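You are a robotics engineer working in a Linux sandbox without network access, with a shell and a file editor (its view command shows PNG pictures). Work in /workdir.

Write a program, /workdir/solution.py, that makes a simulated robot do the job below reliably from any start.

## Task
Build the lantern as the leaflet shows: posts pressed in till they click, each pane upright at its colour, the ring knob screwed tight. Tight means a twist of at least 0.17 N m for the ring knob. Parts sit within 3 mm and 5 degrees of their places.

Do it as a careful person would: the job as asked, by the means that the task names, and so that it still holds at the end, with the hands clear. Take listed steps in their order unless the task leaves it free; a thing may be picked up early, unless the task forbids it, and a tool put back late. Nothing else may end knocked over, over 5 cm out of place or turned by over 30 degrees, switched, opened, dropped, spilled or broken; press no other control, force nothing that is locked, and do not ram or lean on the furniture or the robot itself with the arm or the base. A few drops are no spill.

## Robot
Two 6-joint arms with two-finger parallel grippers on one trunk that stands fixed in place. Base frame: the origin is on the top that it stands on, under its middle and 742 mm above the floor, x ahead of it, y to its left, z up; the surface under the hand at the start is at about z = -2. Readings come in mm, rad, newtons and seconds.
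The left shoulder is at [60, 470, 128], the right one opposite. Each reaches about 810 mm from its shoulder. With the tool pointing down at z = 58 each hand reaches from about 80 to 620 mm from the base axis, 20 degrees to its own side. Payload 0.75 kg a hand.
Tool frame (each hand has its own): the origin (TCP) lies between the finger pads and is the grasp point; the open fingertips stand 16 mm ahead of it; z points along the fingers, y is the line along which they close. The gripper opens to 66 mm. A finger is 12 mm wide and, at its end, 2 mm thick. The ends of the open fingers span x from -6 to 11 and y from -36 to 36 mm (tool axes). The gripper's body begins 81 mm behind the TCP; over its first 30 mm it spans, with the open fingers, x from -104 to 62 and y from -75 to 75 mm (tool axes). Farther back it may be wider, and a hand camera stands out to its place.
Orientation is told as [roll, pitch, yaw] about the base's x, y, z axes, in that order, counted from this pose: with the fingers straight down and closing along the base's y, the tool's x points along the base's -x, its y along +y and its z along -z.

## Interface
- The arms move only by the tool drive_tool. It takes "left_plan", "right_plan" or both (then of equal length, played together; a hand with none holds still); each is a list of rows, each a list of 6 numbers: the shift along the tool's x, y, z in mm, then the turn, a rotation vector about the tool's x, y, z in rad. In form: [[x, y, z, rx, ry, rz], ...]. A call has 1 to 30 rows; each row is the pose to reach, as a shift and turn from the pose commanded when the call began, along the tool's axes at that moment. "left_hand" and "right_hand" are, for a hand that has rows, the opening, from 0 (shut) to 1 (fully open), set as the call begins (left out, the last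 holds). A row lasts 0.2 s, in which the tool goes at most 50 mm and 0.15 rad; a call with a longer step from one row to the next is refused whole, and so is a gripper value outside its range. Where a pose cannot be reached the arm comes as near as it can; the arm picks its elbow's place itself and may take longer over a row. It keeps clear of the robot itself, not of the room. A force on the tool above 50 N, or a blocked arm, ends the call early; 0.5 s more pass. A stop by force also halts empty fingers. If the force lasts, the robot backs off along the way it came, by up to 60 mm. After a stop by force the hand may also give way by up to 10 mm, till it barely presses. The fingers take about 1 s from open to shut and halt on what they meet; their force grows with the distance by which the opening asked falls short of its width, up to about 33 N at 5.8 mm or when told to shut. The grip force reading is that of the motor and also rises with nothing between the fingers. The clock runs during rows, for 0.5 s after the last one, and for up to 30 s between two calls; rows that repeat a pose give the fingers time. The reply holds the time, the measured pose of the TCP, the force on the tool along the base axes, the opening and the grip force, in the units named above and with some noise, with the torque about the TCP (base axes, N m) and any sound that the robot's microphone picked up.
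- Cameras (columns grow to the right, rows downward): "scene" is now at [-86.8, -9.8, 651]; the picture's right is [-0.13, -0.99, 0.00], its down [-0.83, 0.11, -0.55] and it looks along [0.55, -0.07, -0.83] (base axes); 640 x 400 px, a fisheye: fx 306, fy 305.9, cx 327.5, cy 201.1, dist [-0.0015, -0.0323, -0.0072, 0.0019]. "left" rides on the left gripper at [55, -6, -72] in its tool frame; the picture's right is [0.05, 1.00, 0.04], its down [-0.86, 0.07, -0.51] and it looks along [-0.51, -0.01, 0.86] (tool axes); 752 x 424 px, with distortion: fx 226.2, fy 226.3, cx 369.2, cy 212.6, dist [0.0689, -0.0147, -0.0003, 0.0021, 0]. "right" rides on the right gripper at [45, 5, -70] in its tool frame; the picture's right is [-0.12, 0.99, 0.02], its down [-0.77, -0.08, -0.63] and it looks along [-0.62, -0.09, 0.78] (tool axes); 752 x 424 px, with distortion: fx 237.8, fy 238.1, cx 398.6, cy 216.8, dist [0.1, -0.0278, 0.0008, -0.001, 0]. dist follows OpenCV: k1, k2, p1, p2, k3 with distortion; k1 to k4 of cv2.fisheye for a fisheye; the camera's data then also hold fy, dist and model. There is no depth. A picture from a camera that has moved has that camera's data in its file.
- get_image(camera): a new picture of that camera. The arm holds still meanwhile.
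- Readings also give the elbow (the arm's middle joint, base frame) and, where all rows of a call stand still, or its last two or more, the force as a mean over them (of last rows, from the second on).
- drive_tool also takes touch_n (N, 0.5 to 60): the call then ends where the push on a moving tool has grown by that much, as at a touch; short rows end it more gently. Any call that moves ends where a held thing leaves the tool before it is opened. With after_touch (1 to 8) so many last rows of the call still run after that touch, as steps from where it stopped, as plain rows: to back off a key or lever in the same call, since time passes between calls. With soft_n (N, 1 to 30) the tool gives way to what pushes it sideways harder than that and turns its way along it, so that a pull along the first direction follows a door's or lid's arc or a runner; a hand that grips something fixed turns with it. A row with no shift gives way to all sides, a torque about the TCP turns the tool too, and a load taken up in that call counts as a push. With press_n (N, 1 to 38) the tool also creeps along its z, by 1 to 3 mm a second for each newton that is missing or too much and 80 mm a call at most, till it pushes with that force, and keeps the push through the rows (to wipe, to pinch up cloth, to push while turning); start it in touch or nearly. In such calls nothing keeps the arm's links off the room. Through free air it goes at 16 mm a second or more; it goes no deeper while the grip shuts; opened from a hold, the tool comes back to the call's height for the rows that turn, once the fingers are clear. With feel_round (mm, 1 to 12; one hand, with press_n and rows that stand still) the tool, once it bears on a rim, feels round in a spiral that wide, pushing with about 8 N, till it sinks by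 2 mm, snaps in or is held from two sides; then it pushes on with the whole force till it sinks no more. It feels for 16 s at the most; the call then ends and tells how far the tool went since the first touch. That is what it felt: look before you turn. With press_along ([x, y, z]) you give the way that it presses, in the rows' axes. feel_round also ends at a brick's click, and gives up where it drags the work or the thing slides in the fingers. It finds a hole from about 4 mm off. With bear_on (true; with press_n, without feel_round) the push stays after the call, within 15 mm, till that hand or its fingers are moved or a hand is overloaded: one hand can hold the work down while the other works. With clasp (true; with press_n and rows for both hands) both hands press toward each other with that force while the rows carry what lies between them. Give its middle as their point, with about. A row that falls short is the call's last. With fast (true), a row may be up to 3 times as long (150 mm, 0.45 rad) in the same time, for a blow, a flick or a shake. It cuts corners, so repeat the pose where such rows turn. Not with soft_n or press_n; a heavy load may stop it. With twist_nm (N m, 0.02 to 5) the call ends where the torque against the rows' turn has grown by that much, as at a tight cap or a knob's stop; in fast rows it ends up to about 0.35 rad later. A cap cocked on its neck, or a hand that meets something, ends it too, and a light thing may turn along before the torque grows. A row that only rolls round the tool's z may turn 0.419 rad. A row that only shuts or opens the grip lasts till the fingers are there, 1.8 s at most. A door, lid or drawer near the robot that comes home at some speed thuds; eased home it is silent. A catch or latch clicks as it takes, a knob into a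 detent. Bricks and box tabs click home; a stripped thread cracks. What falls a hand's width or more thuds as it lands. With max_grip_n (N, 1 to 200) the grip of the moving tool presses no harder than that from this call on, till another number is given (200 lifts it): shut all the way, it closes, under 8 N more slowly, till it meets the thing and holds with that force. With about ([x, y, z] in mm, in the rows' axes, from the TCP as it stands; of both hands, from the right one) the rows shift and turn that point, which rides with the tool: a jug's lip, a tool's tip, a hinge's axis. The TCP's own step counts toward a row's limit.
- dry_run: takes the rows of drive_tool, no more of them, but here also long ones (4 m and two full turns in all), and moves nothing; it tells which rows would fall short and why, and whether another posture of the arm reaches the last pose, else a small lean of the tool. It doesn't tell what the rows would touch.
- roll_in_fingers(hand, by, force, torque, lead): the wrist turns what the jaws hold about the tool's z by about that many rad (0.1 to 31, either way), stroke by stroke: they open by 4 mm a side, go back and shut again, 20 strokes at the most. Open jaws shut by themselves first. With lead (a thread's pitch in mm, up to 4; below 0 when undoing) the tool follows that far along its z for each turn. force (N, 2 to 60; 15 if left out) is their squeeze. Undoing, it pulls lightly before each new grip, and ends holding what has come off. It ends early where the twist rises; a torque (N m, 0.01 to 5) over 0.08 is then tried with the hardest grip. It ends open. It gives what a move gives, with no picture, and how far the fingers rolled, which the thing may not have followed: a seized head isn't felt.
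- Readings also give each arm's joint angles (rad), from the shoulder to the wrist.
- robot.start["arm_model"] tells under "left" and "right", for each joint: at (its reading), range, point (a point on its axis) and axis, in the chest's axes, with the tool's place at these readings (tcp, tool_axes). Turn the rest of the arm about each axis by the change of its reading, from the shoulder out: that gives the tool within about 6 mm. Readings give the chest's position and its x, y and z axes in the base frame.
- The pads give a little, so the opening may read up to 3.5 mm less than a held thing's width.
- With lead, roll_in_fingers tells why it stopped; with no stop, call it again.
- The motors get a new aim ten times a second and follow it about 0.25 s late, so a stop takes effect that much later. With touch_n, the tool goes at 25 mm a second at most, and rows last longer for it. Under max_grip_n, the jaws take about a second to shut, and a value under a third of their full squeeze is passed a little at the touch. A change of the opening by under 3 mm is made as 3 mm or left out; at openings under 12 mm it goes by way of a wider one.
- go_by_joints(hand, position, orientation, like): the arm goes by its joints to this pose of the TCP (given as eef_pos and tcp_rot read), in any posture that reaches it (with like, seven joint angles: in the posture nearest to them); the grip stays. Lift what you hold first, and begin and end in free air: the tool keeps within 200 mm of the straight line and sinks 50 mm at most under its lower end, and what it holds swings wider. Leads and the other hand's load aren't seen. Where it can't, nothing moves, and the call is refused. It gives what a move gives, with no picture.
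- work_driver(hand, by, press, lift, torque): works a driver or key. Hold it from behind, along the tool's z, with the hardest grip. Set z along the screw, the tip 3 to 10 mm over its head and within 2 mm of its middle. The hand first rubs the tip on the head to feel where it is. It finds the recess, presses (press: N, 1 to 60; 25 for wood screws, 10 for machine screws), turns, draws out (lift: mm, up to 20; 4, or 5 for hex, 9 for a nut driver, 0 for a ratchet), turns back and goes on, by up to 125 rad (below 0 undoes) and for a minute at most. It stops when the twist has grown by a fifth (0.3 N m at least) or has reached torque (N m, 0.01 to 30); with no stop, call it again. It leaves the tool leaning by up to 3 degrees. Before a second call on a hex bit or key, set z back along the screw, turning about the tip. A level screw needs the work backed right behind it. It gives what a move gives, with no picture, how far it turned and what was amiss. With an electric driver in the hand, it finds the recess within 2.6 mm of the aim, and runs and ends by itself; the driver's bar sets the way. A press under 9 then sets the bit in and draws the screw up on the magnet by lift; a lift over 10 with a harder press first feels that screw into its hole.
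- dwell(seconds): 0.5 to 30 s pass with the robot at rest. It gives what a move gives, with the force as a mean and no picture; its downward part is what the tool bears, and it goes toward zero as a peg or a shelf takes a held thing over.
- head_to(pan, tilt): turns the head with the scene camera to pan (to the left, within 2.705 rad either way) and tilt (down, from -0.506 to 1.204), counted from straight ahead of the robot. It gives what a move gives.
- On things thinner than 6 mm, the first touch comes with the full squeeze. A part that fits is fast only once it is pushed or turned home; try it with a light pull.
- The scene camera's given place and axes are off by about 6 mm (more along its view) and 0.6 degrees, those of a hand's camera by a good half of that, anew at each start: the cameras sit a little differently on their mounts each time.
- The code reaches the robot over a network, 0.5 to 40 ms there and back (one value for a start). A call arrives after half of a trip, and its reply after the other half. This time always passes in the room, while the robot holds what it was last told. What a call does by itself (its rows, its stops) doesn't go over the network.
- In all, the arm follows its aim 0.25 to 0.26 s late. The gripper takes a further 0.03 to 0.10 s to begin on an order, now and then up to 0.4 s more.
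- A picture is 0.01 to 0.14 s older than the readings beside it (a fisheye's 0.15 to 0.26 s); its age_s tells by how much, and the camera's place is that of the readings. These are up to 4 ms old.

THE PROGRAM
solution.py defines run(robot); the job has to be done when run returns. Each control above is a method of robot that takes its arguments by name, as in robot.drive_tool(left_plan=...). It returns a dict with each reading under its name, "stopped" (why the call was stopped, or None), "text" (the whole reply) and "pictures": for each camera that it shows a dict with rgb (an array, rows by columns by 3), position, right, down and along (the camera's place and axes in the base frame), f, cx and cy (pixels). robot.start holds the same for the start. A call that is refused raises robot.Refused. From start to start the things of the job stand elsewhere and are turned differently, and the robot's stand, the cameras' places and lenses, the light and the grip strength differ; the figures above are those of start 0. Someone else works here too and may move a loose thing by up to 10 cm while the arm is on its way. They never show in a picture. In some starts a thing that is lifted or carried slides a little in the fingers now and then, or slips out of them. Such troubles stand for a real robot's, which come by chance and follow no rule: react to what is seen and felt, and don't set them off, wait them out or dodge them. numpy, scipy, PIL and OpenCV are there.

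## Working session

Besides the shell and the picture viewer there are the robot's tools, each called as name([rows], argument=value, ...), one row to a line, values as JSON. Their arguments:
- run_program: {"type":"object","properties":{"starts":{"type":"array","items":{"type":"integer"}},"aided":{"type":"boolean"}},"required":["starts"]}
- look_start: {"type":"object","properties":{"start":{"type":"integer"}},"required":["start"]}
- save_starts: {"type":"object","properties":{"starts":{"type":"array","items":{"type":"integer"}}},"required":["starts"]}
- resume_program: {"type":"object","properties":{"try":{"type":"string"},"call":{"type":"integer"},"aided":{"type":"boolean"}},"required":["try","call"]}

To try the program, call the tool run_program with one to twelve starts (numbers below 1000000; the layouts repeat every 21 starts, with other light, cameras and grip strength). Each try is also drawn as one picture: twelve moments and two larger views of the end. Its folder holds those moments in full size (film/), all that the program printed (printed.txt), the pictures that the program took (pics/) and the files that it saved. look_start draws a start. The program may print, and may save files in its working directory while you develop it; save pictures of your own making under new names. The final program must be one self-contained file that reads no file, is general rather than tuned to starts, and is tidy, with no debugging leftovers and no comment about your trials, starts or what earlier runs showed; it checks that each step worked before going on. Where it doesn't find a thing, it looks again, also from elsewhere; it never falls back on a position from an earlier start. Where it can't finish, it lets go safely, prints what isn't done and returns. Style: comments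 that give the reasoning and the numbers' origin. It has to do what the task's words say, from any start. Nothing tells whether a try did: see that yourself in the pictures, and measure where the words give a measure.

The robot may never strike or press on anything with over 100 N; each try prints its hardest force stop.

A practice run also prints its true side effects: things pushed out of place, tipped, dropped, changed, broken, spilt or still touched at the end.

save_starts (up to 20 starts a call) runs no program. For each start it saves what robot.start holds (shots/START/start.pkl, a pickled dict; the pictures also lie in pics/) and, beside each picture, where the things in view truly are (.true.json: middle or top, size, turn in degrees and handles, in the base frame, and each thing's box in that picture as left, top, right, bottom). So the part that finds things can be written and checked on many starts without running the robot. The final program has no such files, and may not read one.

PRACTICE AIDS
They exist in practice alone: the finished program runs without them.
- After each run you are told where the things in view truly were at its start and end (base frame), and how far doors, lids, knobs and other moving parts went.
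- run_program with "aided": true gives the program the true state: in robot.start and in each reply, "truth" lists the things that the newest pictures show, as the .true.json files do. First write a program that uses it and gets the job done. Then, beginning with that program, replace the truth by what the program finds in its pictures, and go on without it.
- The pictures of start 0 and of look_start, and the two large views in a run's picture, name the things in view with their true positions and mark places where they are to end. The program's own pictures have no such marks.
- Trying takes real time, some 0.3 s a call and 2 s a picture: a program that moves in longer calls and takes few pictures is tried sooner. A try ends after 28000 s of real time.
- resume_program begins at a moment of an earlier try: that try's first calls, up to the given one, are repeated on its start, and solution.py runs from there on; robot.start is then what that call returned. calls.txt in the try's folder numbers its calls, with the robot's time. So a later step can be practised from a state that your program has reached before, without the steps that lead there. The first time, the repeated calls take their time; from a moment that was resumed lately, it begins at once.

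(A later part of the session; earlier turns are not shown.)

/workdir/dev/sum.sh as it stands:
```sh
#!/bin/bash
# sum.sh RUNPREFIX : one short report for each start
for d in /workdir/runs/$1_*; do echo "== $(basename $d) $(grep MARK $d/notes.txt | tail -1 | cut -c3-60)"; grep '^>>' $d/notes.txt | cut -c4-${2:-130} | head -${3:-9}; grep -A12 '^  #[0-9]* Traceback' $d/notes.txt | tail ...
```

run_program(starts=[42,46,48])

```text
start 42: the program ran to its end; ended at 1373 s after 755 calls; force stops 0; side effects: lt roof was dropped, not set down; picture: runs/021_start42/film.png
truly, at the start (base frame, mm): lantern base middle [220.0, -166.0, 14.0], turned 169.0 degrees; lantern candle middle [339.0, 56.0, 30.0], turned 126.0 degrees; green pane middle [426.0, -14.0, 74.0], turned 9.0 degrees; yellow pane middle [432.0, -55.0, 74.0], turned 9.0 degrees; blue pane middle [439.0, -96.0, 74.0], turned 9.0 degrees; red pane middle [446.0, -137.0, 74.0], turned 9.0 degrees; top frame middle [251.0, 409.0, 4.0], turned 43.0 degrees; copper roof middle [370.0, -455.0, 35.0], turned -18.0 degrees; corner post middle [418.0, 309.0, 88.0], turned 83.0 degrees; corner post middle [413.0, 266.0, 88.0], turned -107.0 degrees; corner post middle [407.0, 223.0, 88.0], turned 83.0 degrees; corner post middle [402.0, 180.0, 88.0], turned 172.0 degrees; ring knob middle [233.0, 157.0, 7.0], turned -30.0 degrees; pane holder middle [436.0, -77.0, 12.0], turned -81.0 degrees; lantern leaflet middle [622.0, -1.0, 137.0], turned -86.0 degrees; post holder middle [410.0, 245.0, 9.0], turned -97.0 degrees
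truly, at the end (base frame, mm): lantern base middle [220.0, -163.0, 14.0], turned 169.0 degrees; green pane middle [210.0, -218.0, 89.0], turned -10.0 degrees; yellow pane middle [230.0, -108.0, 89.0], turned -11.0 degrees; blue pane middle [275.0, -173.0, 89.0], turned 80.0 degrees; red pane middle [166.0, -153.0, 89.0], turned 80.0 degrees; top frame middle [220.0, -164.0, 166.0], turned 79.0 degrees; copper roof middle [427.0, -354.0, 35.0], turned 4.0 degrees; corner post middle [176.0, -99.0, 88.0], turned 79.0 degrees; corner post middle [285.0, -119.0, 88.0], turned -102.0 degrees; corner post middle [155.0, -208.0, 88.0], turned 78.0 degrees; corner post middle [264.0, -228.0, 88.0], turned 168.0 degrees; ring knob middle [233.0, 157.0, 7.0], turned -30.0 degrees; post holder middle [408.0, 245.0, 9.0], turned -97.0 degrees

start 46: the program ran to its end; ended at 1382 s after 776 calls; force stops 0; side effects: none; picture: runs/021_start46/film.png
truly, at the start (base frame, mm): lantern base middle [247.0, -42.0, 15.0], turned 0.0 degrees; lantern candle middle [237.0, 91.0, 34.0], turned 95.0 degrees; green pane middle [288.0, -191.0, 82.0], turned 17.0 degrees; yellow pane middle [301.0, -235.0, 82.0], turned 17.0 degrees; blue pane middle [315.0, -279.0, 82.0], turned 17.0 degrees; red pane middle [328.0, -323.0, 82.0], turned 17.0 degrees; top frame middle [213.0, 301.0, 5.0], turned -91.0 degrees; copper roof middle [271.0, -479.0, 39.0], turned -178.0 degrees; corner post middle [437.0, 101.0, 97.0], turned 89.0 degrees; corner post middle [436.0, 53.0, 97.0], turned 7.0 degrees; corner post middle [435.0, 4.0, 97.0], turned 96.0 degrees; corner post middle [434.0, -44.0, 97.0], turned 89.0 degrees; ring knob middle [318.0, 118.0,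 7.0], turned 16.0 degrees; pane holder middle [309.0, -259.0, 13.0], turned -73.0 degrees; post holder middle [435.0, 29.0, 10.0], turned -91.0 degrees; lantern leaflet middle [604.0, -185.0, 135.0], turned -92.0 degrees
truly, at the end (base frame, mm): lantern base middle [198.0, -77.0, 15.0], turned 4.0 degrees; lantern candle middle [198.0, -76.0, 58.0], turned 100.0 degrees; green pane middle [194.0, -16.0, 98.0], turned 4.0 degrees; yellow pane middle [202.0, -138.0, 98.0], turned 4.0 degrees; blue pane middle [137.0, -80.0, 98.0], turned -86.0 degrees; red pane middle [259.0, -72.0, 98.0], turned 94.0 degrees; top frame middle [198.0, -77.0, 184.0], turned -176.0 degrees; copper roof middle [272.0, -479.0, 39.0], turned -179.0 degrees; corner post middle [132.0, -20.0, 98.0], turned -176.0 degrees; corner post middle [255.0, -11.0, 98.0], turned 94.0 degrees; corner post middle [140.0, -143.0, 98.0], turned 4.0 degrees; corner post middle [263.0, -134.0, 98.0], turned -87.0 degrees; ring knob middle [318.0, 118.0, 7.0], turned 16.0 degrees; pane holder middle [309.0, -259.0, 13.0], turned -73.0 degrees

start 48: the program ran to its end; ended at 1257 s after 736 calls; force stops 0; side effects: none; picture: runs/021_start48/film.png
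truly, at the start (base frame, mm): lantern base middle [277.0, 7.0, 15.0], turned 169.0 degrees; lantern candle middle [115.0, 57.0, 33.0], turned 125.0 degrees; green pane middle [288.0, -306.0, 81.0], turned 176.0 degrees; yellow pane middle [294.0, -219.0, 81.0], turned -4.0 degrees; blue pane middle [291.0, -261.0, 81.0], turned -4.0 degrees; red pane middle [297.0, -174.0, 81.0], turned 176.0 degrees; top frame middle [279.0, 410.0, 5.0], turned 7.0 degrees; copper roof middle [62.0, -233.0, 39.0], turned 152.0 degrees; corner post middle [455.0, 238.0, 96.0], turned -25.0 degrees; corner post middle [435.0, 195.0, 96.0], turned -124.0 degrees; corner post middle [415.0, 152.0, 96.0], turned -24.0 degrees; corner post middle [395.0, 109.0, 96.0], turned 65.0 degrees; ring knob middle [284.0, 178.0, 8.0], turned 120.0 degrees; lantern leaflet middle [540.0, -96.0, 141.0], turned -103.0 degrees; pane holder middle [293.0, -240.0, 13.0], turned -94.0 degrees; post holder middle [425.0, 174.0, 10.0], turned -115.0 degrees
truly, at the end (base frame, mm): lantern base middle [169.0, -55.0, 15.0], turned -176.0 degrees; lantern candle middle [168.0, -56.0, 58.0], turned 101.0 degrees; green pane middle [173.0, -115.0, 97.0], turned 4.0 degrees; yellow pane middle [292.0, -220.0, 81.0], turned -4.0 degrees; blue pane middle [229.0, -50.0, 97.0], turned 94.0 degrees; red pane middle [108.0, -59.0, 97.0], turned -86.0 degrees; top frame middle [279.0, 410.0, 5.0], turned 7.0 degrees; copper roof middle [62.0, -233.0, 39.0], turned 152.0 degrees; corner post middle [104.0, 1.0, 96.0], turned -176.0 degrees; corner post middle [225.0, 10.0, 96.0], turned -176.0 degrees; corner post middle [113.0, -120.0, 96.0], turned -176.0 degrees; corner post middle [233.0, -111.0, 96.0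], turned 92.0 degrees; ring knob middle [284.0, 178.0, 8.0], turned 120.0 degrees; pane holder middle [293.0, -240.0, 13.0], turned -94.0 degrees
```

```bash
cd /workdir; dev/sum.sh 021
```

```text
== 021_start42 #546 MARK done top frame t=942 cpu=93
#68 trying again: the base is not where it was
#73 trying again: the base is not where it was
#76 looking for the base
#79 trying again: the base is not where it was
#265 moving the candle to a handier place
#562 trying again: the base is not where it was
#567 trying again: the base is not where it was
#570 looking for the base
#600 trying again: the right arm was stopped: stopped in row 7 (right hand): the held thing left the tool; the commanded pose i
== 021_start46 #555 MARK done top frame t=908 cpu=102
#51 sliding the base within reach
#242 moving the candle to a handier place
#245 trying again: the candle is not where it was
#247 looking for the candle
#571 trying again: the base is not where it was
#576 trying again: the base is not where it was
#579 looking for the base
#612 trying again: cannot find the base
#627 looking for the base
== 021_start48 #534 MARK done red pane t=850 cpu=144
#49 moving the candle to a handier place
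#76 sliding the base within reach
#386 trying again: the blue pane does not go in
#552 trying again: the base is not where it was
#557 trying again: the base is not where it was
#560 looking for the base
#589 trying again: cannot find the base
#603 looking for the base
#632 trying again: cannot find the base
```

```bash
cd /workdir; wc -l src/*.py dev/*.py | tail -60; cat dev/sum.sh; cat dev/build.sh; cat dev/resume.sh; cat dev/full.py
```

```text
   107 src/a_geom.py
    87 src/b_arm.py
   257 src/c_shapes.py
    79 src/d_vision.py
   293 src/e_world.py
   126 src/f_find.py
   169 src/g_plan.py
   163 src/h_motion.py
    56 src/i_kit.py
   217 src/j_scout.py
   187 src/k_reach.py
   216 src/l_fitter.py
   226 src/m_job.py
    12 dev/crop.py
     4 dev/ed.py
    69 dev/ex2.py
    36 dev/ex3.py
    49 dev/exlib.py
    29 dev/fake.py
     2 dev/full.py
    78 dev/geom0.py
    87 dev/lib.py
    10 dev/mont.py
    17 dev/runfake.py
    22 dev/show.py
    11 dev/t1.py
    14 dev/t10.py
    34 dev/t11.py
    17 dev/t12.py
    15 dev/t13.py
    31 dev/t14.py
    17 dev/t15.py
    10 dev/t16.py
    13 dev/t17.py
    22 dev/t18.py
    16 dev/t19.py
     7 dev/t2.py
    16 dev/t20.py
    13 dev/t21.py
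    34 dev/t22.py
     5 dev/t23.py
    32 dev/t24.py
     8 dev/t25.py
    11 dev/t26.py
     2 dev/t27.py
    11 dev/t28.py
    17 dev/t3.py
    21 dev/t4.py
    19 dev/t5.py
    31 dev/t6.py
     8 dev/t7.py
    28 dev/t8.py
     9 dev/t9.py
    26 dev/trial1.py
    30 dev/trial2.py
   120 dev/vis0.py
    56 dev/z_debug.py
  3302 total
#!/bin/bash
# sum.sh RUNPREFIX : one short report for each start
for d in /workdir/runs/$1_*; do echo "== $(basename $d) $(grep MARK $d/notes.txt | tail -1 | cut -c3-60)"; grep '^>>' $d/notes.txt | cut -c4-${2:-130} | head -${3:-9}; grep -A12 '^  #[0-9]* Traceback' $d/notes.txt | tail -3; done
#!/bin/bash
# build.sh [trial.py]  -> solution.py
cd /workdir; cat src/[a-z]_*.py > solution.py
if [ -n "$1" ]; then cat dev/z_debug.py "$@" >> solution.py; else sed -i '/^ *note(/d; /^ *mark(/d; /# DEV$/d' solution.py; fi
python -m py_compile solution.py && wc -l solution.py
#!/bin/bash
# resume.sh RUN CALL trial.py : builds a solution whose trial gets the job as it was at the mark with that call number
cd /workdir; python - "$1" "$2" > /tmp/blob.py <<'P'
import sys,pickle,zlib,base64
L=pickle.load(open(f'/workdir/runs/{sys.argv[1]}/log.pkl','rb'))
m=[m for m in L['marks'] if pickle.loads(m)['call']==int(sys.argv[2])][-1]
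print('BLOB=%r'%base64.b64encode(zlib.compress(m)))
P
dev/build.sh /tmp/blob.py $3
def trial(robot):
    Job(robot).build()
```

```bash
cd /workdir; cat src/l_fitter.py
```

```text
# ----------------------------------------------------------------------------
# Taking parts, putting them down and putting them in
# ----------------------------------------------------------------------------

IN_FINGERS = np.array([0.7, 0.15, 0.7, 0.3 * DEG, 1.0 * DEG, 0.3 * DEG])  # a held part slides along the pads only


class Fitter(Planner):
    def looseness(self, thing):
        """How far a thing may have shifted unnoticed, by what holds it."""
        if thing.parent in SIDE:
            return IN_FINGERS
        if thing.parent is None:
            return doubt(1, 0.1, 0.1, 70 / norm(thing.shape.points).max())
        return doubt(0.1, 0.2, 0.1, 0.2) if thing.parent is thing.bed else doubt(0.6, 0.1, 0.7, 1.5)

    def look(self, cameras, things):
        """Takes a picture with each camera and fits the things, ever more widely where one is not seen.

        Returns for each thing whether it was seen, or None if it is out of view.
        """
        pictures, seen = [self.snap(camera) for camera in cameras], []
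        for thing in things:
            for widening in (1, 4, 10):
                self.world.loosen(thing.states, widening * self.looseness(thing))
                outcomes = [self.world.see(picture, thing) for picture in pictures]
                if True in outcomes or False not in outcomes or thing.parent is thing.bed is self.base and thing is not things[-1]:
                    break
            seen.append(True if True in outcomes else False if False in outcomes else None)
        return seen

    def confirm(self, hand, part):
        seen = self.look([hand], [thing for thing in (part.parent, part) if isinstance(thing, Thing)])
        if not seen[-1]:
            raise Missing(part.parent if len(seen) == 2 and seen[0] is False else part)

    def gripped(self, hand, part):
        """Whether the fingers stand as they would on the part; the pads give by up to 3.5 mm."""
        return -4.5 < self.world.openings[hand] - part.kind.width * self.world.scale < 2

    def pick(self, part, move):
        """Shuts the hand on the part, looking at it from afar, from close by and between the fingers."""
        world, hand, opening = self.world, move.hand, self.wide(part)
        note('pick', part.name, hand, '%.1f' % move.score)
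        if move.score <= 0:
            raise Trouble(f"the {part.name} is out of reach")
        self.park(OTHER[hand])
        self.view(hand, [part], place_of(world.pose(part) @ move.grip), 50)
        self.confirm(hand, part)
        self.travel(hand, inverse(hand, way_out(Space(world, hand, opening), world.pose(part) @ move.grip)), opening)
        self.confirm(hand, part)
        self.straight(hand, shift(z=3) @ world.pose(part) @ move.grip)
        if self.look([hand], [part])[0] is False:
            raise Trouble(f"the {part.name} is not between the fingers")
        self.settle(hand, world.pose(part) @ move.grip, within=0.9, tries=4)
        self.grip(hand, 0)
        note('gripped', part.name, world.openings[hand], part.kind.width * world.scale, self.reading[hand + '_grip_force'], self.force(hand))
        if not self.gripped(hand, part):
            self.grip(hand, opening)
            raise Trouble(f"the fingers did not shut on the {part.name}")
        part.origin = part.parent, part.seat @ from_six(world.state[part.states]), part.lie
        world.put(part, hand, np.eye(4), 1.5 * IN_FINGERS, sized(inv(move.grip), 1 / world.scale))

    def lift(self, part):
        hand = part.parent
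        self.straight(hand, shift(z=LIFT) @ self.world.tool(hand), 7, touching=True)
        if not self.look([hand], [part])[0]:
            raise Trouble(f"the {part.name} is not seen in the hand")
        note('in hand', self.world.state[part.states] * [1, 1, 1, 57, 57, 57])

    def tool_for(self, part, target):
        """The tool pose that has the held part at the target."""
        return target @ inv(self.world.pose(part)) @ self.world.tool(part.parent)

    def in_tool(self, part, points):
        """Points of the held part, in the tool's frame."""
        return apply(inv(self.world.tool(part.parent)) @ self.world.pose(part), np.multiply(points, self.world.scale))

    def push(self, hand, force, point=(0, 0, 0)):
        """Aims the joints so that the tool pushes straight down at the point with about that force."""
        q = self.world.joints[hand]
        places = apply(forward(hand, q + 1e-4 * np.eye(7, 6, -1)), point)
        torques = (places[0, 2] - places[1:, 2]) * 10 * force
        start, end = inverse(hand, self.aim[hand]), self.aims_for(hand, q, np.clip(GIVE * torques / PLAY, -1, 1)) + GIVE * torques
        return self.send(hand, forward(hand, start + np.outer([0.3, 0.6, 0.8, 1, 1, 1], end - start)))

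    def let_go(self, part, parent, seat, lie, deviations):
        hand = part.parent
        self.push(hand, 0)
        self.grip(hand, self.wide(part))
        self.world.put(part, parent, seat, deviations, lie)
        self.withdraw(hand)

    def withdraw(self, hand):
        self.straight(hand, way_out(Space(self.world, hand), self.world.tool(hand)), 8)

    def set_down(self, part, parent, seat, lie):
        """Puts the held part on the table, or back into its holder."""
        world, hand = self.world, part.parent

        def target(height):
            ground = world.on(parent, seat) if parent else shift(z=world.table) @ seat
            return self.tool_for(part, shift(z=height) @ ground @ sized(lie, world.scale))

        self.travel(hand, inverse(hand, target(LIFT)))
        self.look([hand], [thing for thing in (parent, part) if thing])
        self.settle(hand, target(30 if parent else 6), tries=3)
        self.straight(hand, target(-1), 3, touching=True)
        self.let_go(part, parent, seat, lie, doubt(2, 0.15, 0.15, 5))
        self.confirm(hand, part)

    # -- Into the lantern

    def over(self, part, height):
        """The part's pose at a height above its place in the lantern."""
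        return self.world.on(part.bed, part.home) @ shift(z=height)

    def misfit(self, part):
        """How far each of the part's key points is from its place, along the axes of that place."""
        keys = part.kind.keys * self.world.scale
        return apply(inv(self.over(part, 0)) @ self.world.pose(part), keys) - keys

    def entered(self, part):
        off = self.misfit(part)
        return norm(off[:, :2]).max() < 4 and -4 < off[:, 2].max() < part.kind.engage * self.world.scale - 1.5

    def guides(self, part):
        """What has to be seen of the lantern to put the part in."""
        if part is self.knob:
            return [self.base, self.frame, self.roof]
        return [self.base] + ([] if part.kind in (POST, CANDLE) else self.posts + [self.frame] * (part is self.roof))

    def watch(self, part, hand):
        """Looks at the lantern and the part with the hand's camera, and with the other one unless it is parked."""
        cameras = [camera for camera in (OTHER[hand], hand) if camera == hand or not self.parked(camera)]
        seen = self.look(cameras, self.guides(part) + [part])
        if not any(seen[:-1]):
            raise Missing(self.base)
        if part.parent == hand and (seen[-1] is False or not self.gripped(hand, part)):
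            raise Trouble(f"the {part.name} is not seen in the hand")
        return seen[-1]

    def bring(self, part):
        """Carries the part over its place and has the other hand watch where it is to go in."""
        world, hand, kind = self.world, part.parent, part.kind
        self.travel(hand, inverse(hand, self.tool_for(part, self.over(part, kind.rise * world.scale))))
        self.watch(part, hand)
        self.straight(hand, self.tool_for(part, self.over(part, (kind.engage + 12) * world.scale)))
        focus = apply(self.over(part, kind.engage * world.scale), kind.keys.mean(axis=0) * world.scale)
        radius, things = 25 + 0.7 * norm(kind.keys[:, :2]).max(), self.guides(part) + [part]
        way = inverse(hand, self.tool_for(part, self.over(part, np.linspace(0, kind.rise + 30, 4))))
        own = sharpness(world, things, focus, radius, hand, self.pictures[hand], world.tool(hand)[None])
        try:
            self.view(OTHER[hand], things, focus, radius, own, world.arm_balls(hand, links(hand, way), self.wide(part)).reshape(-1, 4))
        except Trouble as trouble:
            print("going on with one camera:", trouble)

    def line_up(self, part, height):
        hand = part.parent
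        for attempt in range(4):
            self.watch(part, hand)
            off = self.misfit(part) - [0, 0, height]
            note('line up', off.ravel())
            if attempt and norm(off * [1, 1, 0.4]).max() < 0.9:
                return
            self.settle(hand, self.tool_for(part, self.over(part, height)), self.in_tool(part, part.kind.keys))

    def enter(self, part):
        """Lines the part up 2 mm above the lantern and dips it 6 mm, till it is seen to have gone in."""
        hand, engage = part.parent, part.kind.engage * self.world.scale
        for attempt in range(5):
            self.line_up(part, engage + 2)
            mark(self, 'lined ' + part.name)
            self.nudge(hand, self.tool_for(part, self.over(part, engage - 4)), self.in_tool(part, part.kind.keys.mean(axis=0)), 0.016, True)
            self.watch(part, hand)
            note('dipped', self.misfit(part).ravel(), '%.1f' % engage, self.force(hand))
            if self.entered(part):
                return
            self.straight(hand, self.tool_for(part, self.over(part, engage + 6)))
        raise Trouble(f"the {part.name} does not go in")

    def press_home(self, part):
        """Pushes a post ever harder till it clicks. The last push reads just under the arm's limit of 50 N."""
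        for force in (20, 32, 42, 50, 57):
            if "snap" not in self.heard:
                self.push(part.parent, force, self.in_tool(part, (0, 0, 0)))
                note('push', force, self.misfit(part), self.force(part.parent), self.heard)
        return "snap" in self.heard

    def seated(self, part, within):
        off = self.misfit(part)
        return max(norm(off[:, :2]).max(), off[:, 2].max() - part.kind.rest) < within and tilt_of(self.world.pose(part)) < 4 * DEG

    def put_in(self, part):
        hand, rest = part.parent, part.kind.rest
        if not self.entered(part):
            self.bring(part)
            self.heard = ""
            self.enter(part)
        if self.misfit(part)[0, 2] > 30:
            self.straight(hand, self.tool_for(part, self.over(part, 10)), 7, touching=True)
        self.straight(hand, self.tool_for(part, self.over(part, rest - 1)), 3, touching=True)
        note('down', self.misfit(part).ravel(), self.force(hand))
        if part.kind is POST and not self.press_home(part):
            raise Trouble(f"the {part.name} has not clicked")
        self.watch(part, hand)
        note('seen', self.misfit(part).ravel(), 'in hand', self.world.state[part.states] * [1, 1, 1, 57, 57, 57])
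        if not self.seated(part, 2.5):
            raise Trouble(f"the {part.name} does not go all the way down")
        self.let_go(part, part.bed, part.home @ shift(z=rest), np.eye(4), doubt(0.5, 1.5, 0.7, 1))
        seen = self.watch(part, hand)
        note('final', seen, self.world.state[part.states] * [1, 1, 1, 57, 57, 57])
        if seen and not self.seated(part, 2.8):
            raise Trouble(f"the {part.name} has not stayed in its place")
```

```bash
cd /workdir; cat src/m_job.py
```

```text
# ----------------------------------------------------------------------------
# The job
# ----------------------------------------------------------------------------

# Tight is 0.17 N m. The reading also holds up to 0.08 N m of the wrist's friction, and some of the
# twist is lost under the knob, so the aim is twice what is asked, plus that friction.
TIGHT_READING = 2 * 0.17 + 0.08


class Job(Fitter):
    def __init__(self, robot):
        super().__init__(robot)
        self.doubted = []

    def persist(self, step, *arguments):
        """Does a step. After a trouble it frees the hands and goes on from how things stand then."""
        for attempt in range(7):
            try:
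                if attempt:
                    self.recover(give_back=attempt % 3 == 0)
                return step(*arguments)
            except Trouble as trouble:
                print("trying again:", trouble)
                note('TROUBLE', traceback.format_exc()[-900:])
                if isinstance(trouble, Missing):
                    self.doubted.append(trouble.thing)
                last = trouble
        raise last

    def check_hold(self, hand):
        """If the part has left the hand, it is where it fell straight down to, or has to be searched for."""
        world, part = self.world, self.world.held(hand)
        if part is None or self.gripped(hand, part) and self.look([hand], [part])[0] is not False:
            return
        if self.gripped(hand, part) and world.openings[hand] > 1.5:
            return
        print("the", part.name, "has slipped out of the hand")
        last_seen = place_of(world.pose(part))
        for parent, seat, lie in [part.origin] + [(part.bed, part.home, np.eye(4))] * (part.bed is not None):
            world.put(part, parent, seat, doubt(1, 1, 1, 3), lie)
            if norm((place_of(world.pose(part)) - last_seen)[:2]) < 8:
                return
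        part.parent, part.known = None, False

    def recover(self, give_back):
        """Takes both hands clear of the work; if told to, a held part is put back to be taken afresh."""
        world = self.world
        for hand in SIDE:
            self.check_hold(hand)
            part = world.held(hand)
            if part is self.base:
                self.leave_base()
            elif part and self.entered(part):
                if give_back:
                    self.let_go(part, part.bed, part.home @ shift(z=self.misfit(part)[0, 2]), np.eye(4), doubt(1, 3, 1.5, 2))
            elif part and Space(world, hand).room(world.tool(hand)) < 5:
                self.straight(hand, shift(z=15) @ world.tool(hand), 7, touching=True)
            elif not part and Space(world, hand).room(world.tool(hand)) < 12:
                self.withdraw(hand)
        for hand in sorted(SIDE, key=lambda hand: world.held(hand) is not None):
            if not world.held(hand):
                self.park(hand)
            elif give_back:
                self.set_down(world.held(hand), *world.held(hand).origin)

    def look_round(self):
        """What has been missed twice is searched for anew, whatever the head makes of it."""
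        doubted = {thing for thing in self.doubted if self.doubted.count(thing) > 1}
        self.doubted = [thing for thing in self.doubted if thing not in doubted]
        self.glance(doubted)

    def stop_over(self, part, move, seat):
        print("moving the", part.name, "to a handier place")
        self.pick(part, move)
        self.lift(part)
        self.set_down(part, None, seat, part.kind.lies[0] @ move.spin)

    def leave_base(self):
        now = self.world.pose(self.base)
        self.let_go(self.base, None, standing(now[0, 3], now[1, 3], 0, yaw_of(now)), np.eye(4), doubt(3, 0.15, 0.15, 5))

    def make_room(self):
        """Slides the empty base, by its candle ring, to where the arms reach every place on the lantern."""
        world = self.world
        if any(world.held(hand) for hand in SIDE):
            self.recover(give_back=True)
        self.look_round()
        self.share_out_sockets()
        path, in_way = self.building_site()
        for part in sorted(in_way, key=lambda part: -norm(part.shape.corners[:, :2]).max()):
            _, move, seat = self.stopover(part, path)
            if move is None:
                raise Trouble(f"there is no free place for the {part.name}")
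            self.stop_over(part, move, seat)
            self.look_round()
        if path is not None:
            print("sliding the base within reach")
            before, path = world.pose(self.base), shift(z=world.table) @ path
            move = self.move(self.base, self.eases(self.base, path[3::4], LIFT).min(axis=1, keepdims=True))
            self.pick(self.base, move)
            if gap(before, world.pose(self.base))[0] > 8:
                raise Trouble("the base is not where its path begins")
            height = world.pose(self.base)[2, 3] - path[-1][2, 3]
            self.straight(move.hand, self.tool_for(self.base, shift(z=height) @ path[-1]), 8, touching=True)
            self.leave_base()
            self.confirm(move.hand, self.base)
            note('base at', place_of(world.pose(self.base)), gap(path[-1], world.pose(self.base)))
            if gap(path[-1], world.pose(self.base))[0] > 12:
                raise Trouble("the base has not come along")
        self.share_out_sockets()

    def fit(self, part):
        if part.parent not in SIDE:
            self.look_round()
            move = self.move(part, self.fitting(part))
            if move.score < 2 and part.parent is None:
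                score, first, seat = self.stopover(part)
                if score > max(move.score + 1, 0):
                    self.stop_over(part, first, seat)
                    move = self.move(part, self.fitting(part))
            self.pick(part, move)
            if part.origin[0] is not part.bed:
                part.home = part.home @ part.kind.fits[move.goal] @ move.spin
            if not self.entered(part):
                self.lift(part)
        elif self.doubted and not self.entered(part):
            self.look_round()
        self.put_in(part)

    def ring_pose(self, hand):
        """The upright tool on the knob's ring, with the wrist rolled as far back as a stroke begins."""
        knob = self.world.pose(self.knob)
        tools = self.on_ring(standing(*place_of(knob), yaw_of(knob) + np.array([0, np.pi])))
        return tools[np.argmin(abs(SIDE[hand] * inverse(hand, tools)[:, 5] + 0.25))]

    def see_knob(self, hand):
        self.world.loosen(self.knob.states, doubt(0.05, 0.6, 0.2, 4))
        if not all(self.look([hand], [self.base, self.roof, self.knob])[1:]):
            raise Trouble("the ring knob is not seen on the roof")
        note('knob', self.misfit(self.knob), yaw_of(self.world.pose(self.knob)) / DEG, place_of(self.world.pose(self.knob)))

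    def roll(self, hand, angles, **options):
        """Rolls the wrist, and the knob with it. Returns whether it got to the end."""
        before = yaw_of(self.world.tool(hand) @ FINGERS_DOWN)
        whole = self.send(hand, self.aim[hand] @ turn(z=angles), **options)
        self.knob.lie = turn(z=yaw_of(self.world.tool(hand) @ FINGERS_DOWN) - before) @ self.knob.lie
        return whole

    def tighten(self, hand):
        """Bears down, so that the lantern does not spin, and turns on by small steps. Returns whether it got tight."""
        self.push(hand, 15)
        while SIDE[hand] * self.world.joints[hand][5] < STROKE + 0.6:
            twist = self.reading[hand + "_wrist_torque"][2]
            note('twist', twist, self.world.joints[hand][5], self.force(hand), self.world.openings[hand], self.heard)
            if twist >= TIGHT_READING:
                print(f"the ring knob took a twist of {twist:.2f} N m, as the wrist reads it")
                return True
            # Against a hard stop the reading grows by some 5 N m for each rad that is commanded.
            if not self.roll(hand, np.clip((TIGHT_READING - twist) / 5, 0.02, 0.06) * np.array([0.5, 1, 1])):
                break
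        return False

    def screw(self):
        """Turns the knob by half turns, its ring in the slot between the shut fingers, till it is tight."""
        world, knob = self.world, self.knob
        for hand in SIDE:
            self.park(hand)
        hand, opening = self.screwing()[1], 58 * world.scale
        self.travel(hand, inverse(hand, way_out(Space(world, hand, opening), self.ring_pose(hand))), opening)
        self.see_knob(hand)
        self.straight(hand, shift(z=3) @ self.ring_pose(hand))
        for stroke in range(20):  # the thread takes about ten
            self.see_knob(hand)
            self.straight(hand, self.ring_pose(hand))
            self.settle(hand, self.ring_pose(hand), tries=4)
            self.grip(hand, 0)
            mark(self, 'stroke')
            try:
                self.push(hand, 5)
                angle = STROKE - SIDE[hand] * world.joints[hand][5]
                free = self.roll(hand, np.linspace(0, angle, int(angle / 0.12) + 2)[1:], twist_nm=0.1)
                note('stroke', free, self.force(hand), self.reading[hand + '_wrist_torque'], world.openings[hand])
                tight = not free and self.tighten(hand)
            finally:
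                self.push(hand, 0)
                self.grip(hand, opening)
            if tight:
                self.withdraw(hand)
                self.see_knob(hand)
                if self.misfit(knob)[0, 2] > 2.5:
                    raise Trouble("the ring knob binds before it is down")
                return
        raise Trouble("the ring knob does not get tight")

    def leave(self):
        """Puts back what is still held, and takes the hands clear."""
        for attempt in range(3):
            try:
                return self.recover(give_back=True)
            except Trouble as trouble:
                print("while letting go:", trouble)

    def build(self):
        fitted, tight = [], False
        try:
            self.persist(self.survey)
            self.persist(self.name_panes)
            mark(self, 'surveyed')
            self.persist(self.make_room)
            mark(self, 'room made')
            for part in self.steps():
                self.persist(self.fit, part)
                fitted.append(part)
                self.doubted = []
                mark(self, 'done ' + part.name)
            self.persist(self.screw)
            tight = True
        except Trouble as trouble:
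            print("giving up:", trouble)
        self.leave()
        undone = [f"fitting the {part.name}" for part in self.steps() if part not in fitted] + ["screwing the knob tight"] * (not tight)
        print("NOT DONE: " + ", ".join(undone) if undone else "The lantern is built.")


def run(robot):
    Job(robot).build()
```

```bash
cd /workdir; cat src/j_scout.py
```

```text
# ----------------------------------------------------------------------------
# Keeping track of the kit
# ----------------------------------------------------------------------------

PARKED = np.array([0, -0.42, 1.5, 0, 1.8, 0])  # drawn in, with the fingertips 60 mm above the leaflet's top


class Scout(Body):
    def __init__(self, robot):
        super().__init__(robot)
        world = self.world
        self.base = self.part("base", BASE)
        self.posts = [self.part(f"post {n + 1}", POST, self.base) for n in range(4)]
        self.panes = [self.part("pane", PANE, self.base) for _ in range(4)]
        self.candle = self.part("candle", CANDLE, self.base, shift(z=BASE_TOP))
        self.frame = self.part("top frame", FRAME, self.base, shift(z=BASE_TOP + POST_HEIGHT))
        self.roof = self.part("roof", ROOF, self.frame, shift(z=FRAME_HEIGHT - ROOF_PLUG))
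        self.knob = self.part("ring knob", KNOB, self.roof, shift(z=ROOF_TOP))
        self.post_holder = world.add("post holder", holder_shape(100, 40, 24))
        self.pane_holder = world.add("pane holder", holder_shape(88, 60, 30))
        for holder, parts, slots in ((self.post_holder, self.posts, POST_SLOTS), (self.pane_holder, self.panes, PANE_SLOTS)):
            for part, slot in zip(parts, slots):
                part.parent, part.seat = holder, slot
        self.pan = None

    def part(self, name, kind, bed=None, home=None):
        thing = self.world.add(name, kind.shape)
        thing.kind, thing.bed, thing.home = kind, bed, home
        return thing

    def family(self, thing):
        """The thing and what stands in it."""
        return [thing] + [other for other in self.world.things if other.parent is thing]

    def parked(self, hand):
        return norm(PARKED - self.world.posture(hand)) < 0.2

    def park(self, hand):
        """Takes the arm up and back, out of the other's way and of the head's view."""
        if not self.parked(hand):
            self.travel(hand, PARKED)

    def wake(self):
        """Learns from the fingers how the cameras sit, then draws both arms in and up, before anything is known."""
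        world = self.world
        for hand in SIDE:
            self.see_fingers(self.pictures[hand])
        for hand in SIDE:
            start = world.posture(hand)
            lifted = inverse(hand, shift(z=40) @ world.tool(hand))
            drawn_in = np.r_[start[0], PARKED[1:]]
            space = Space(world, hand)
            self.follow(hand, forward(hand, np.vstack([space.between(start, lifted, 30), space.between(lifted, drawn_in, 30)])))
            self.regain_aim(hand)
        for hand in SIDE:
            self.park(hand)
            self.see_fingers(self.snap(hand))

    def see_fingers(self, picture):
        world = self.world
        world.fingers.shape = fingers_shape(world.openings[picture.camera])
        world.put(world.fingers, picture.camera, np.eye(4), np.zeros(6))
        world.see(picture, world.fingers, 0.7)

    def overview(self, pan):
        if pan != self.pan:
            self.call("head_to", pan=pan, tilt=0.98)
            self.call("dwell", seconds=0.6)  # the fisheye's pictures are a quarter of a second old
            self.world.loosen(SCENE, doubt(0.7, 0.7, 0.1, 0.1))
            self.pan = pan
        return self.snap("scene")

    def spot(self, picture, thing):
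        """Searches a picture for a thing that stands or lies on the table. Returns whether it is there."""
        world, family, heading = self.world, self.family(thing), yaw_of(thing.seat)
        for member in family:
            member.known = False
        guesses = []
        for lie in thing.kind.lies if thing.kind else [np.eye(4)]:
            period = 2 * np.pi / (1 if tilt_of(lie) > 0.1 else len(thing.kind.spins) if thing.kind else 2)
            shape = merged([(thing.shape, lie)] + [(member.shape, member.seat) for member in family[1:]])
            for colour, edge, seat in likely_seats(world, picture, shape, world.scale, period)[:2]:
                # A holder that has been pushed aside still has its slots the same way round.
                seat = seat @ turn(z=period * np.round((heading - yaw_of(seat)) / period))
                guesses.append((colour * edge, colour, seat, lie))
        for _, colour, seat, lie in sorted(guesses, key=lambda guess: -guess[0]):
            world.put(thing, None, seat, doubt(6, 0.15, 0.15, 5), lie)
            if colour > 0.2 and world.see(picture, thing, 0.6 if not picture.fisheye else 0.38 if thing is self.knob else 0.5):
                note('spotted', thing.name, place_of(world.pose(thing)), '%.2f %.2f' % (colour, thing.match))
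                for member in family[1:]:
                    world.put(member, thing, member.seat, doubt(1, 0.3, 1.2, 3))
                return True
        thing.known = False
        return False

    def find(self, things):
        """Searches for things with the head, turned several ways, and then with the hands' cameras."""
        for hand in SIDE:
            self.park(hand)
        for pan in (0.0, -0.8, 0.8):
            picture = self.overview(pan)
            things = [thing for thing in things if not self.spot(picture, thing)]
            if not self.world.leaflet.known:
                self.spot_leaflet(picture)
            if not things:
                return
        for reach, heading, hand in itertools.product((240, 380), (0, 40, 80, 110), SIDE):
            waist = SHOULDER[hand] @ turn(z=SIDE[hand] * heading * DEG)
            goal = inverse(hand, waist @ shift(reach, 0, 210) @ aimed())
            if Space(self.world, hand).clearance(goal[None])[0] > 30:
                self.travel(hand, goal)
                picture = self.snap(hand)
                things = [thing for thing in things if not self.spot(picture, thing)]
                if not things:
                    return
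        raise Trouble("cannot find the " + ", ".join(thing.name for thing in things))

    def glance(self, doubted=()):
        """Checks with the head that all is still where it was, and searches for what is not."""
        world = self.world
        for hand in SIDE:
            self.park(hand)
        picture, lost = self.overview(0.0), list(doubted)
        for thing in world.things:
            if thing.scaled and thing.parent is None and thing not in lost:
                with world.supposing():
                    world.loosen(thing.states, doubt(2.5, 0.5, 0.3, 2))
                    if not thing.known or world.see(picture, thing, 0.28) is False:
                        lost.append(thing)
                    note('glance', thing.name, '%.2f' % getattr(thing, 'match', -1))
        if lost:
            print("looking for the", ", ".join(thing.name for thing in lost))
            self.find(lost)

    def spot_leaflet(self, picture):
        """The leaflet only has to be kept clear of, so the search alone places it well enough."""
        world = self.world
        guesses = [guess for size in (0.94, 0.98, 1.02, 1.06) for guess in likely_seats(world, picture, world.leaflet.shape, size, None)]
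        world.put(world.leaflet, None, max(guesses, key=lambda guess: guess[0] * guess[1])[2], np.zeros(6))
        world.table_end = table_end(world, picture)
        note('leaflet', place_of(world.leaflet.seat), yaw_of(world.leaflet.seat) / DEG, place_of(world.table_end))

    def view(self, hand, things, focus, radius, already=0.0, taken=np.zeros((0, 4))):
        """Takes the hand's camera to a good view of the things round the focus, out of the room that is taken.

        Returns that view's sharpness.
        """
        if self.world.openings[hand] < FULL_OPENING - 5 and not self.world.held(hand):
            if Space(self.world, hand, FULL_OPENING).room(self.world.tool(hand)) < 5:
                self.park(hand)
            self.grip(hand, FULL_OPENING)
        space = Space(self.world, hand)
        space.balls = np.vstack([space.balls, taken])
        for goal, gained in viewpoints(space, things, focus, radius, self.pictures[hand], already):
            try:
                self.travel(hand, goal)
                return gained
            except Trouble as trouble:
                print("looking from elsewhere:", trouble)
        raise Trouble(f"the {hand} camera cannot get a view")

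    def measure(self, cameras, things):
        """Takes pictures and fits the things. For each thing: the list of its fits' outcomes."""
        outcomes = {thing: [] for thing in things}
        for camera in cameras:
            picture = self.snap(camera)
            for thing in things:
                outcomes[thing].append(self.world.see(picture, thing))
        return outcomes

    def survey(self):
        """Finds the kit, and learns each arm's errors by looking at the kit from several postures."""
        world = self.world
        self.wake()
        landmarks = [self.base, self.post_holder, self.roof, self.frame, self.pane_holder, self.candle]
        self.find(landmarks + [self.knob])
        for hand in SIDE:
            visited = [world.posture(hand)]
            for count in range(7):
                focus = place_of(world.pose(self.base))
                sight = aimed(RANDOM.uniform(-np.pi, np.pi, 600), RANDOM.uniform(0, 1, 600), RANDOM.uniform(-2, 2, 600))
                tools = pose(np.eye(3), focus) @ sight @ shift(z=-RANDOM.uniform(260, 380, 600)) @ turn(y=0.3) @ shift(-50, 0, 70)
                goals = np.vstack([inverse(hand, tools[Space(world, hand).room(tools) > 60]), PARKED])
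                fresh = norm(goals[:, None] - visited).min(axis=1)
                # Small steps at first, while the pictures' content can be foretold only roughly.
                visited.append(goals[np.argmin(abs(fresh - 0.4 * count - 0.4) + 9 * (fresh < 0.2))])
                self.travel(hand, visited[-1])
                picture = self.snap(hand)
                for thing in landmarks:
                    if gap(world.camera(picture), world.pose(thing))[0] < 520:
                        world.see(picture, thing, 0.7)
            self.park(hand)

    def name_panes(self):
        """Tells the panes apart by the colour of their top edges, seen from close by."""
        world, votes, gained = self.world, np.zeros((4, 4)), 0.0
        focus = place_of(world.on(self.pane_holder, shift(z=PANE_HEIGHT)))
        hand = min(SIDE, key=lambda hand: norm(place_of(SHOULDER[hand]) - focus))
        for attempt in range(5):
            gained = gained + self.view(hand, self.panes, focus, 70, gained)
            for pane in self.panes:
                world.loosen(pane.states, doubt(0.7, 0.1, 1, 0.7))
            seen = self.measure([hand], self.family(self.pane_holder))
            picture = self.pictures[hand]
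            for i, pane in enumerate(self.panes):
                rim = apply(world.pose(pane), vector(np.linspace(-48, 48, 20), 0, PANE_HEIGHT) * world.scale)
                in_camera = apply(inv(world.camera(picture)), rim)
                shown = picture.shows(in_camera) & ~world.hidden(picture, rim, pane) & bool(seen[pane][0])
                votes[i] += hue_votes(sample(picture.rgb, picture.project(in_camera)[None])[0][shown])
            order = votes.argmax(axis=1)
            if attempt and len(set(order)) == 4 and np.all(votes.max(axis=1) > 0.6 * votes.sum(axis=1) + 3):
                for pane, colour in zip(self.panes, order):
                    pane.name, pane.home = COLOURS[colour] + " pane", PANE_SEATS[COLOURS[colour]]
                return
        raise Trouble("cannot tell the panes' colours")
```

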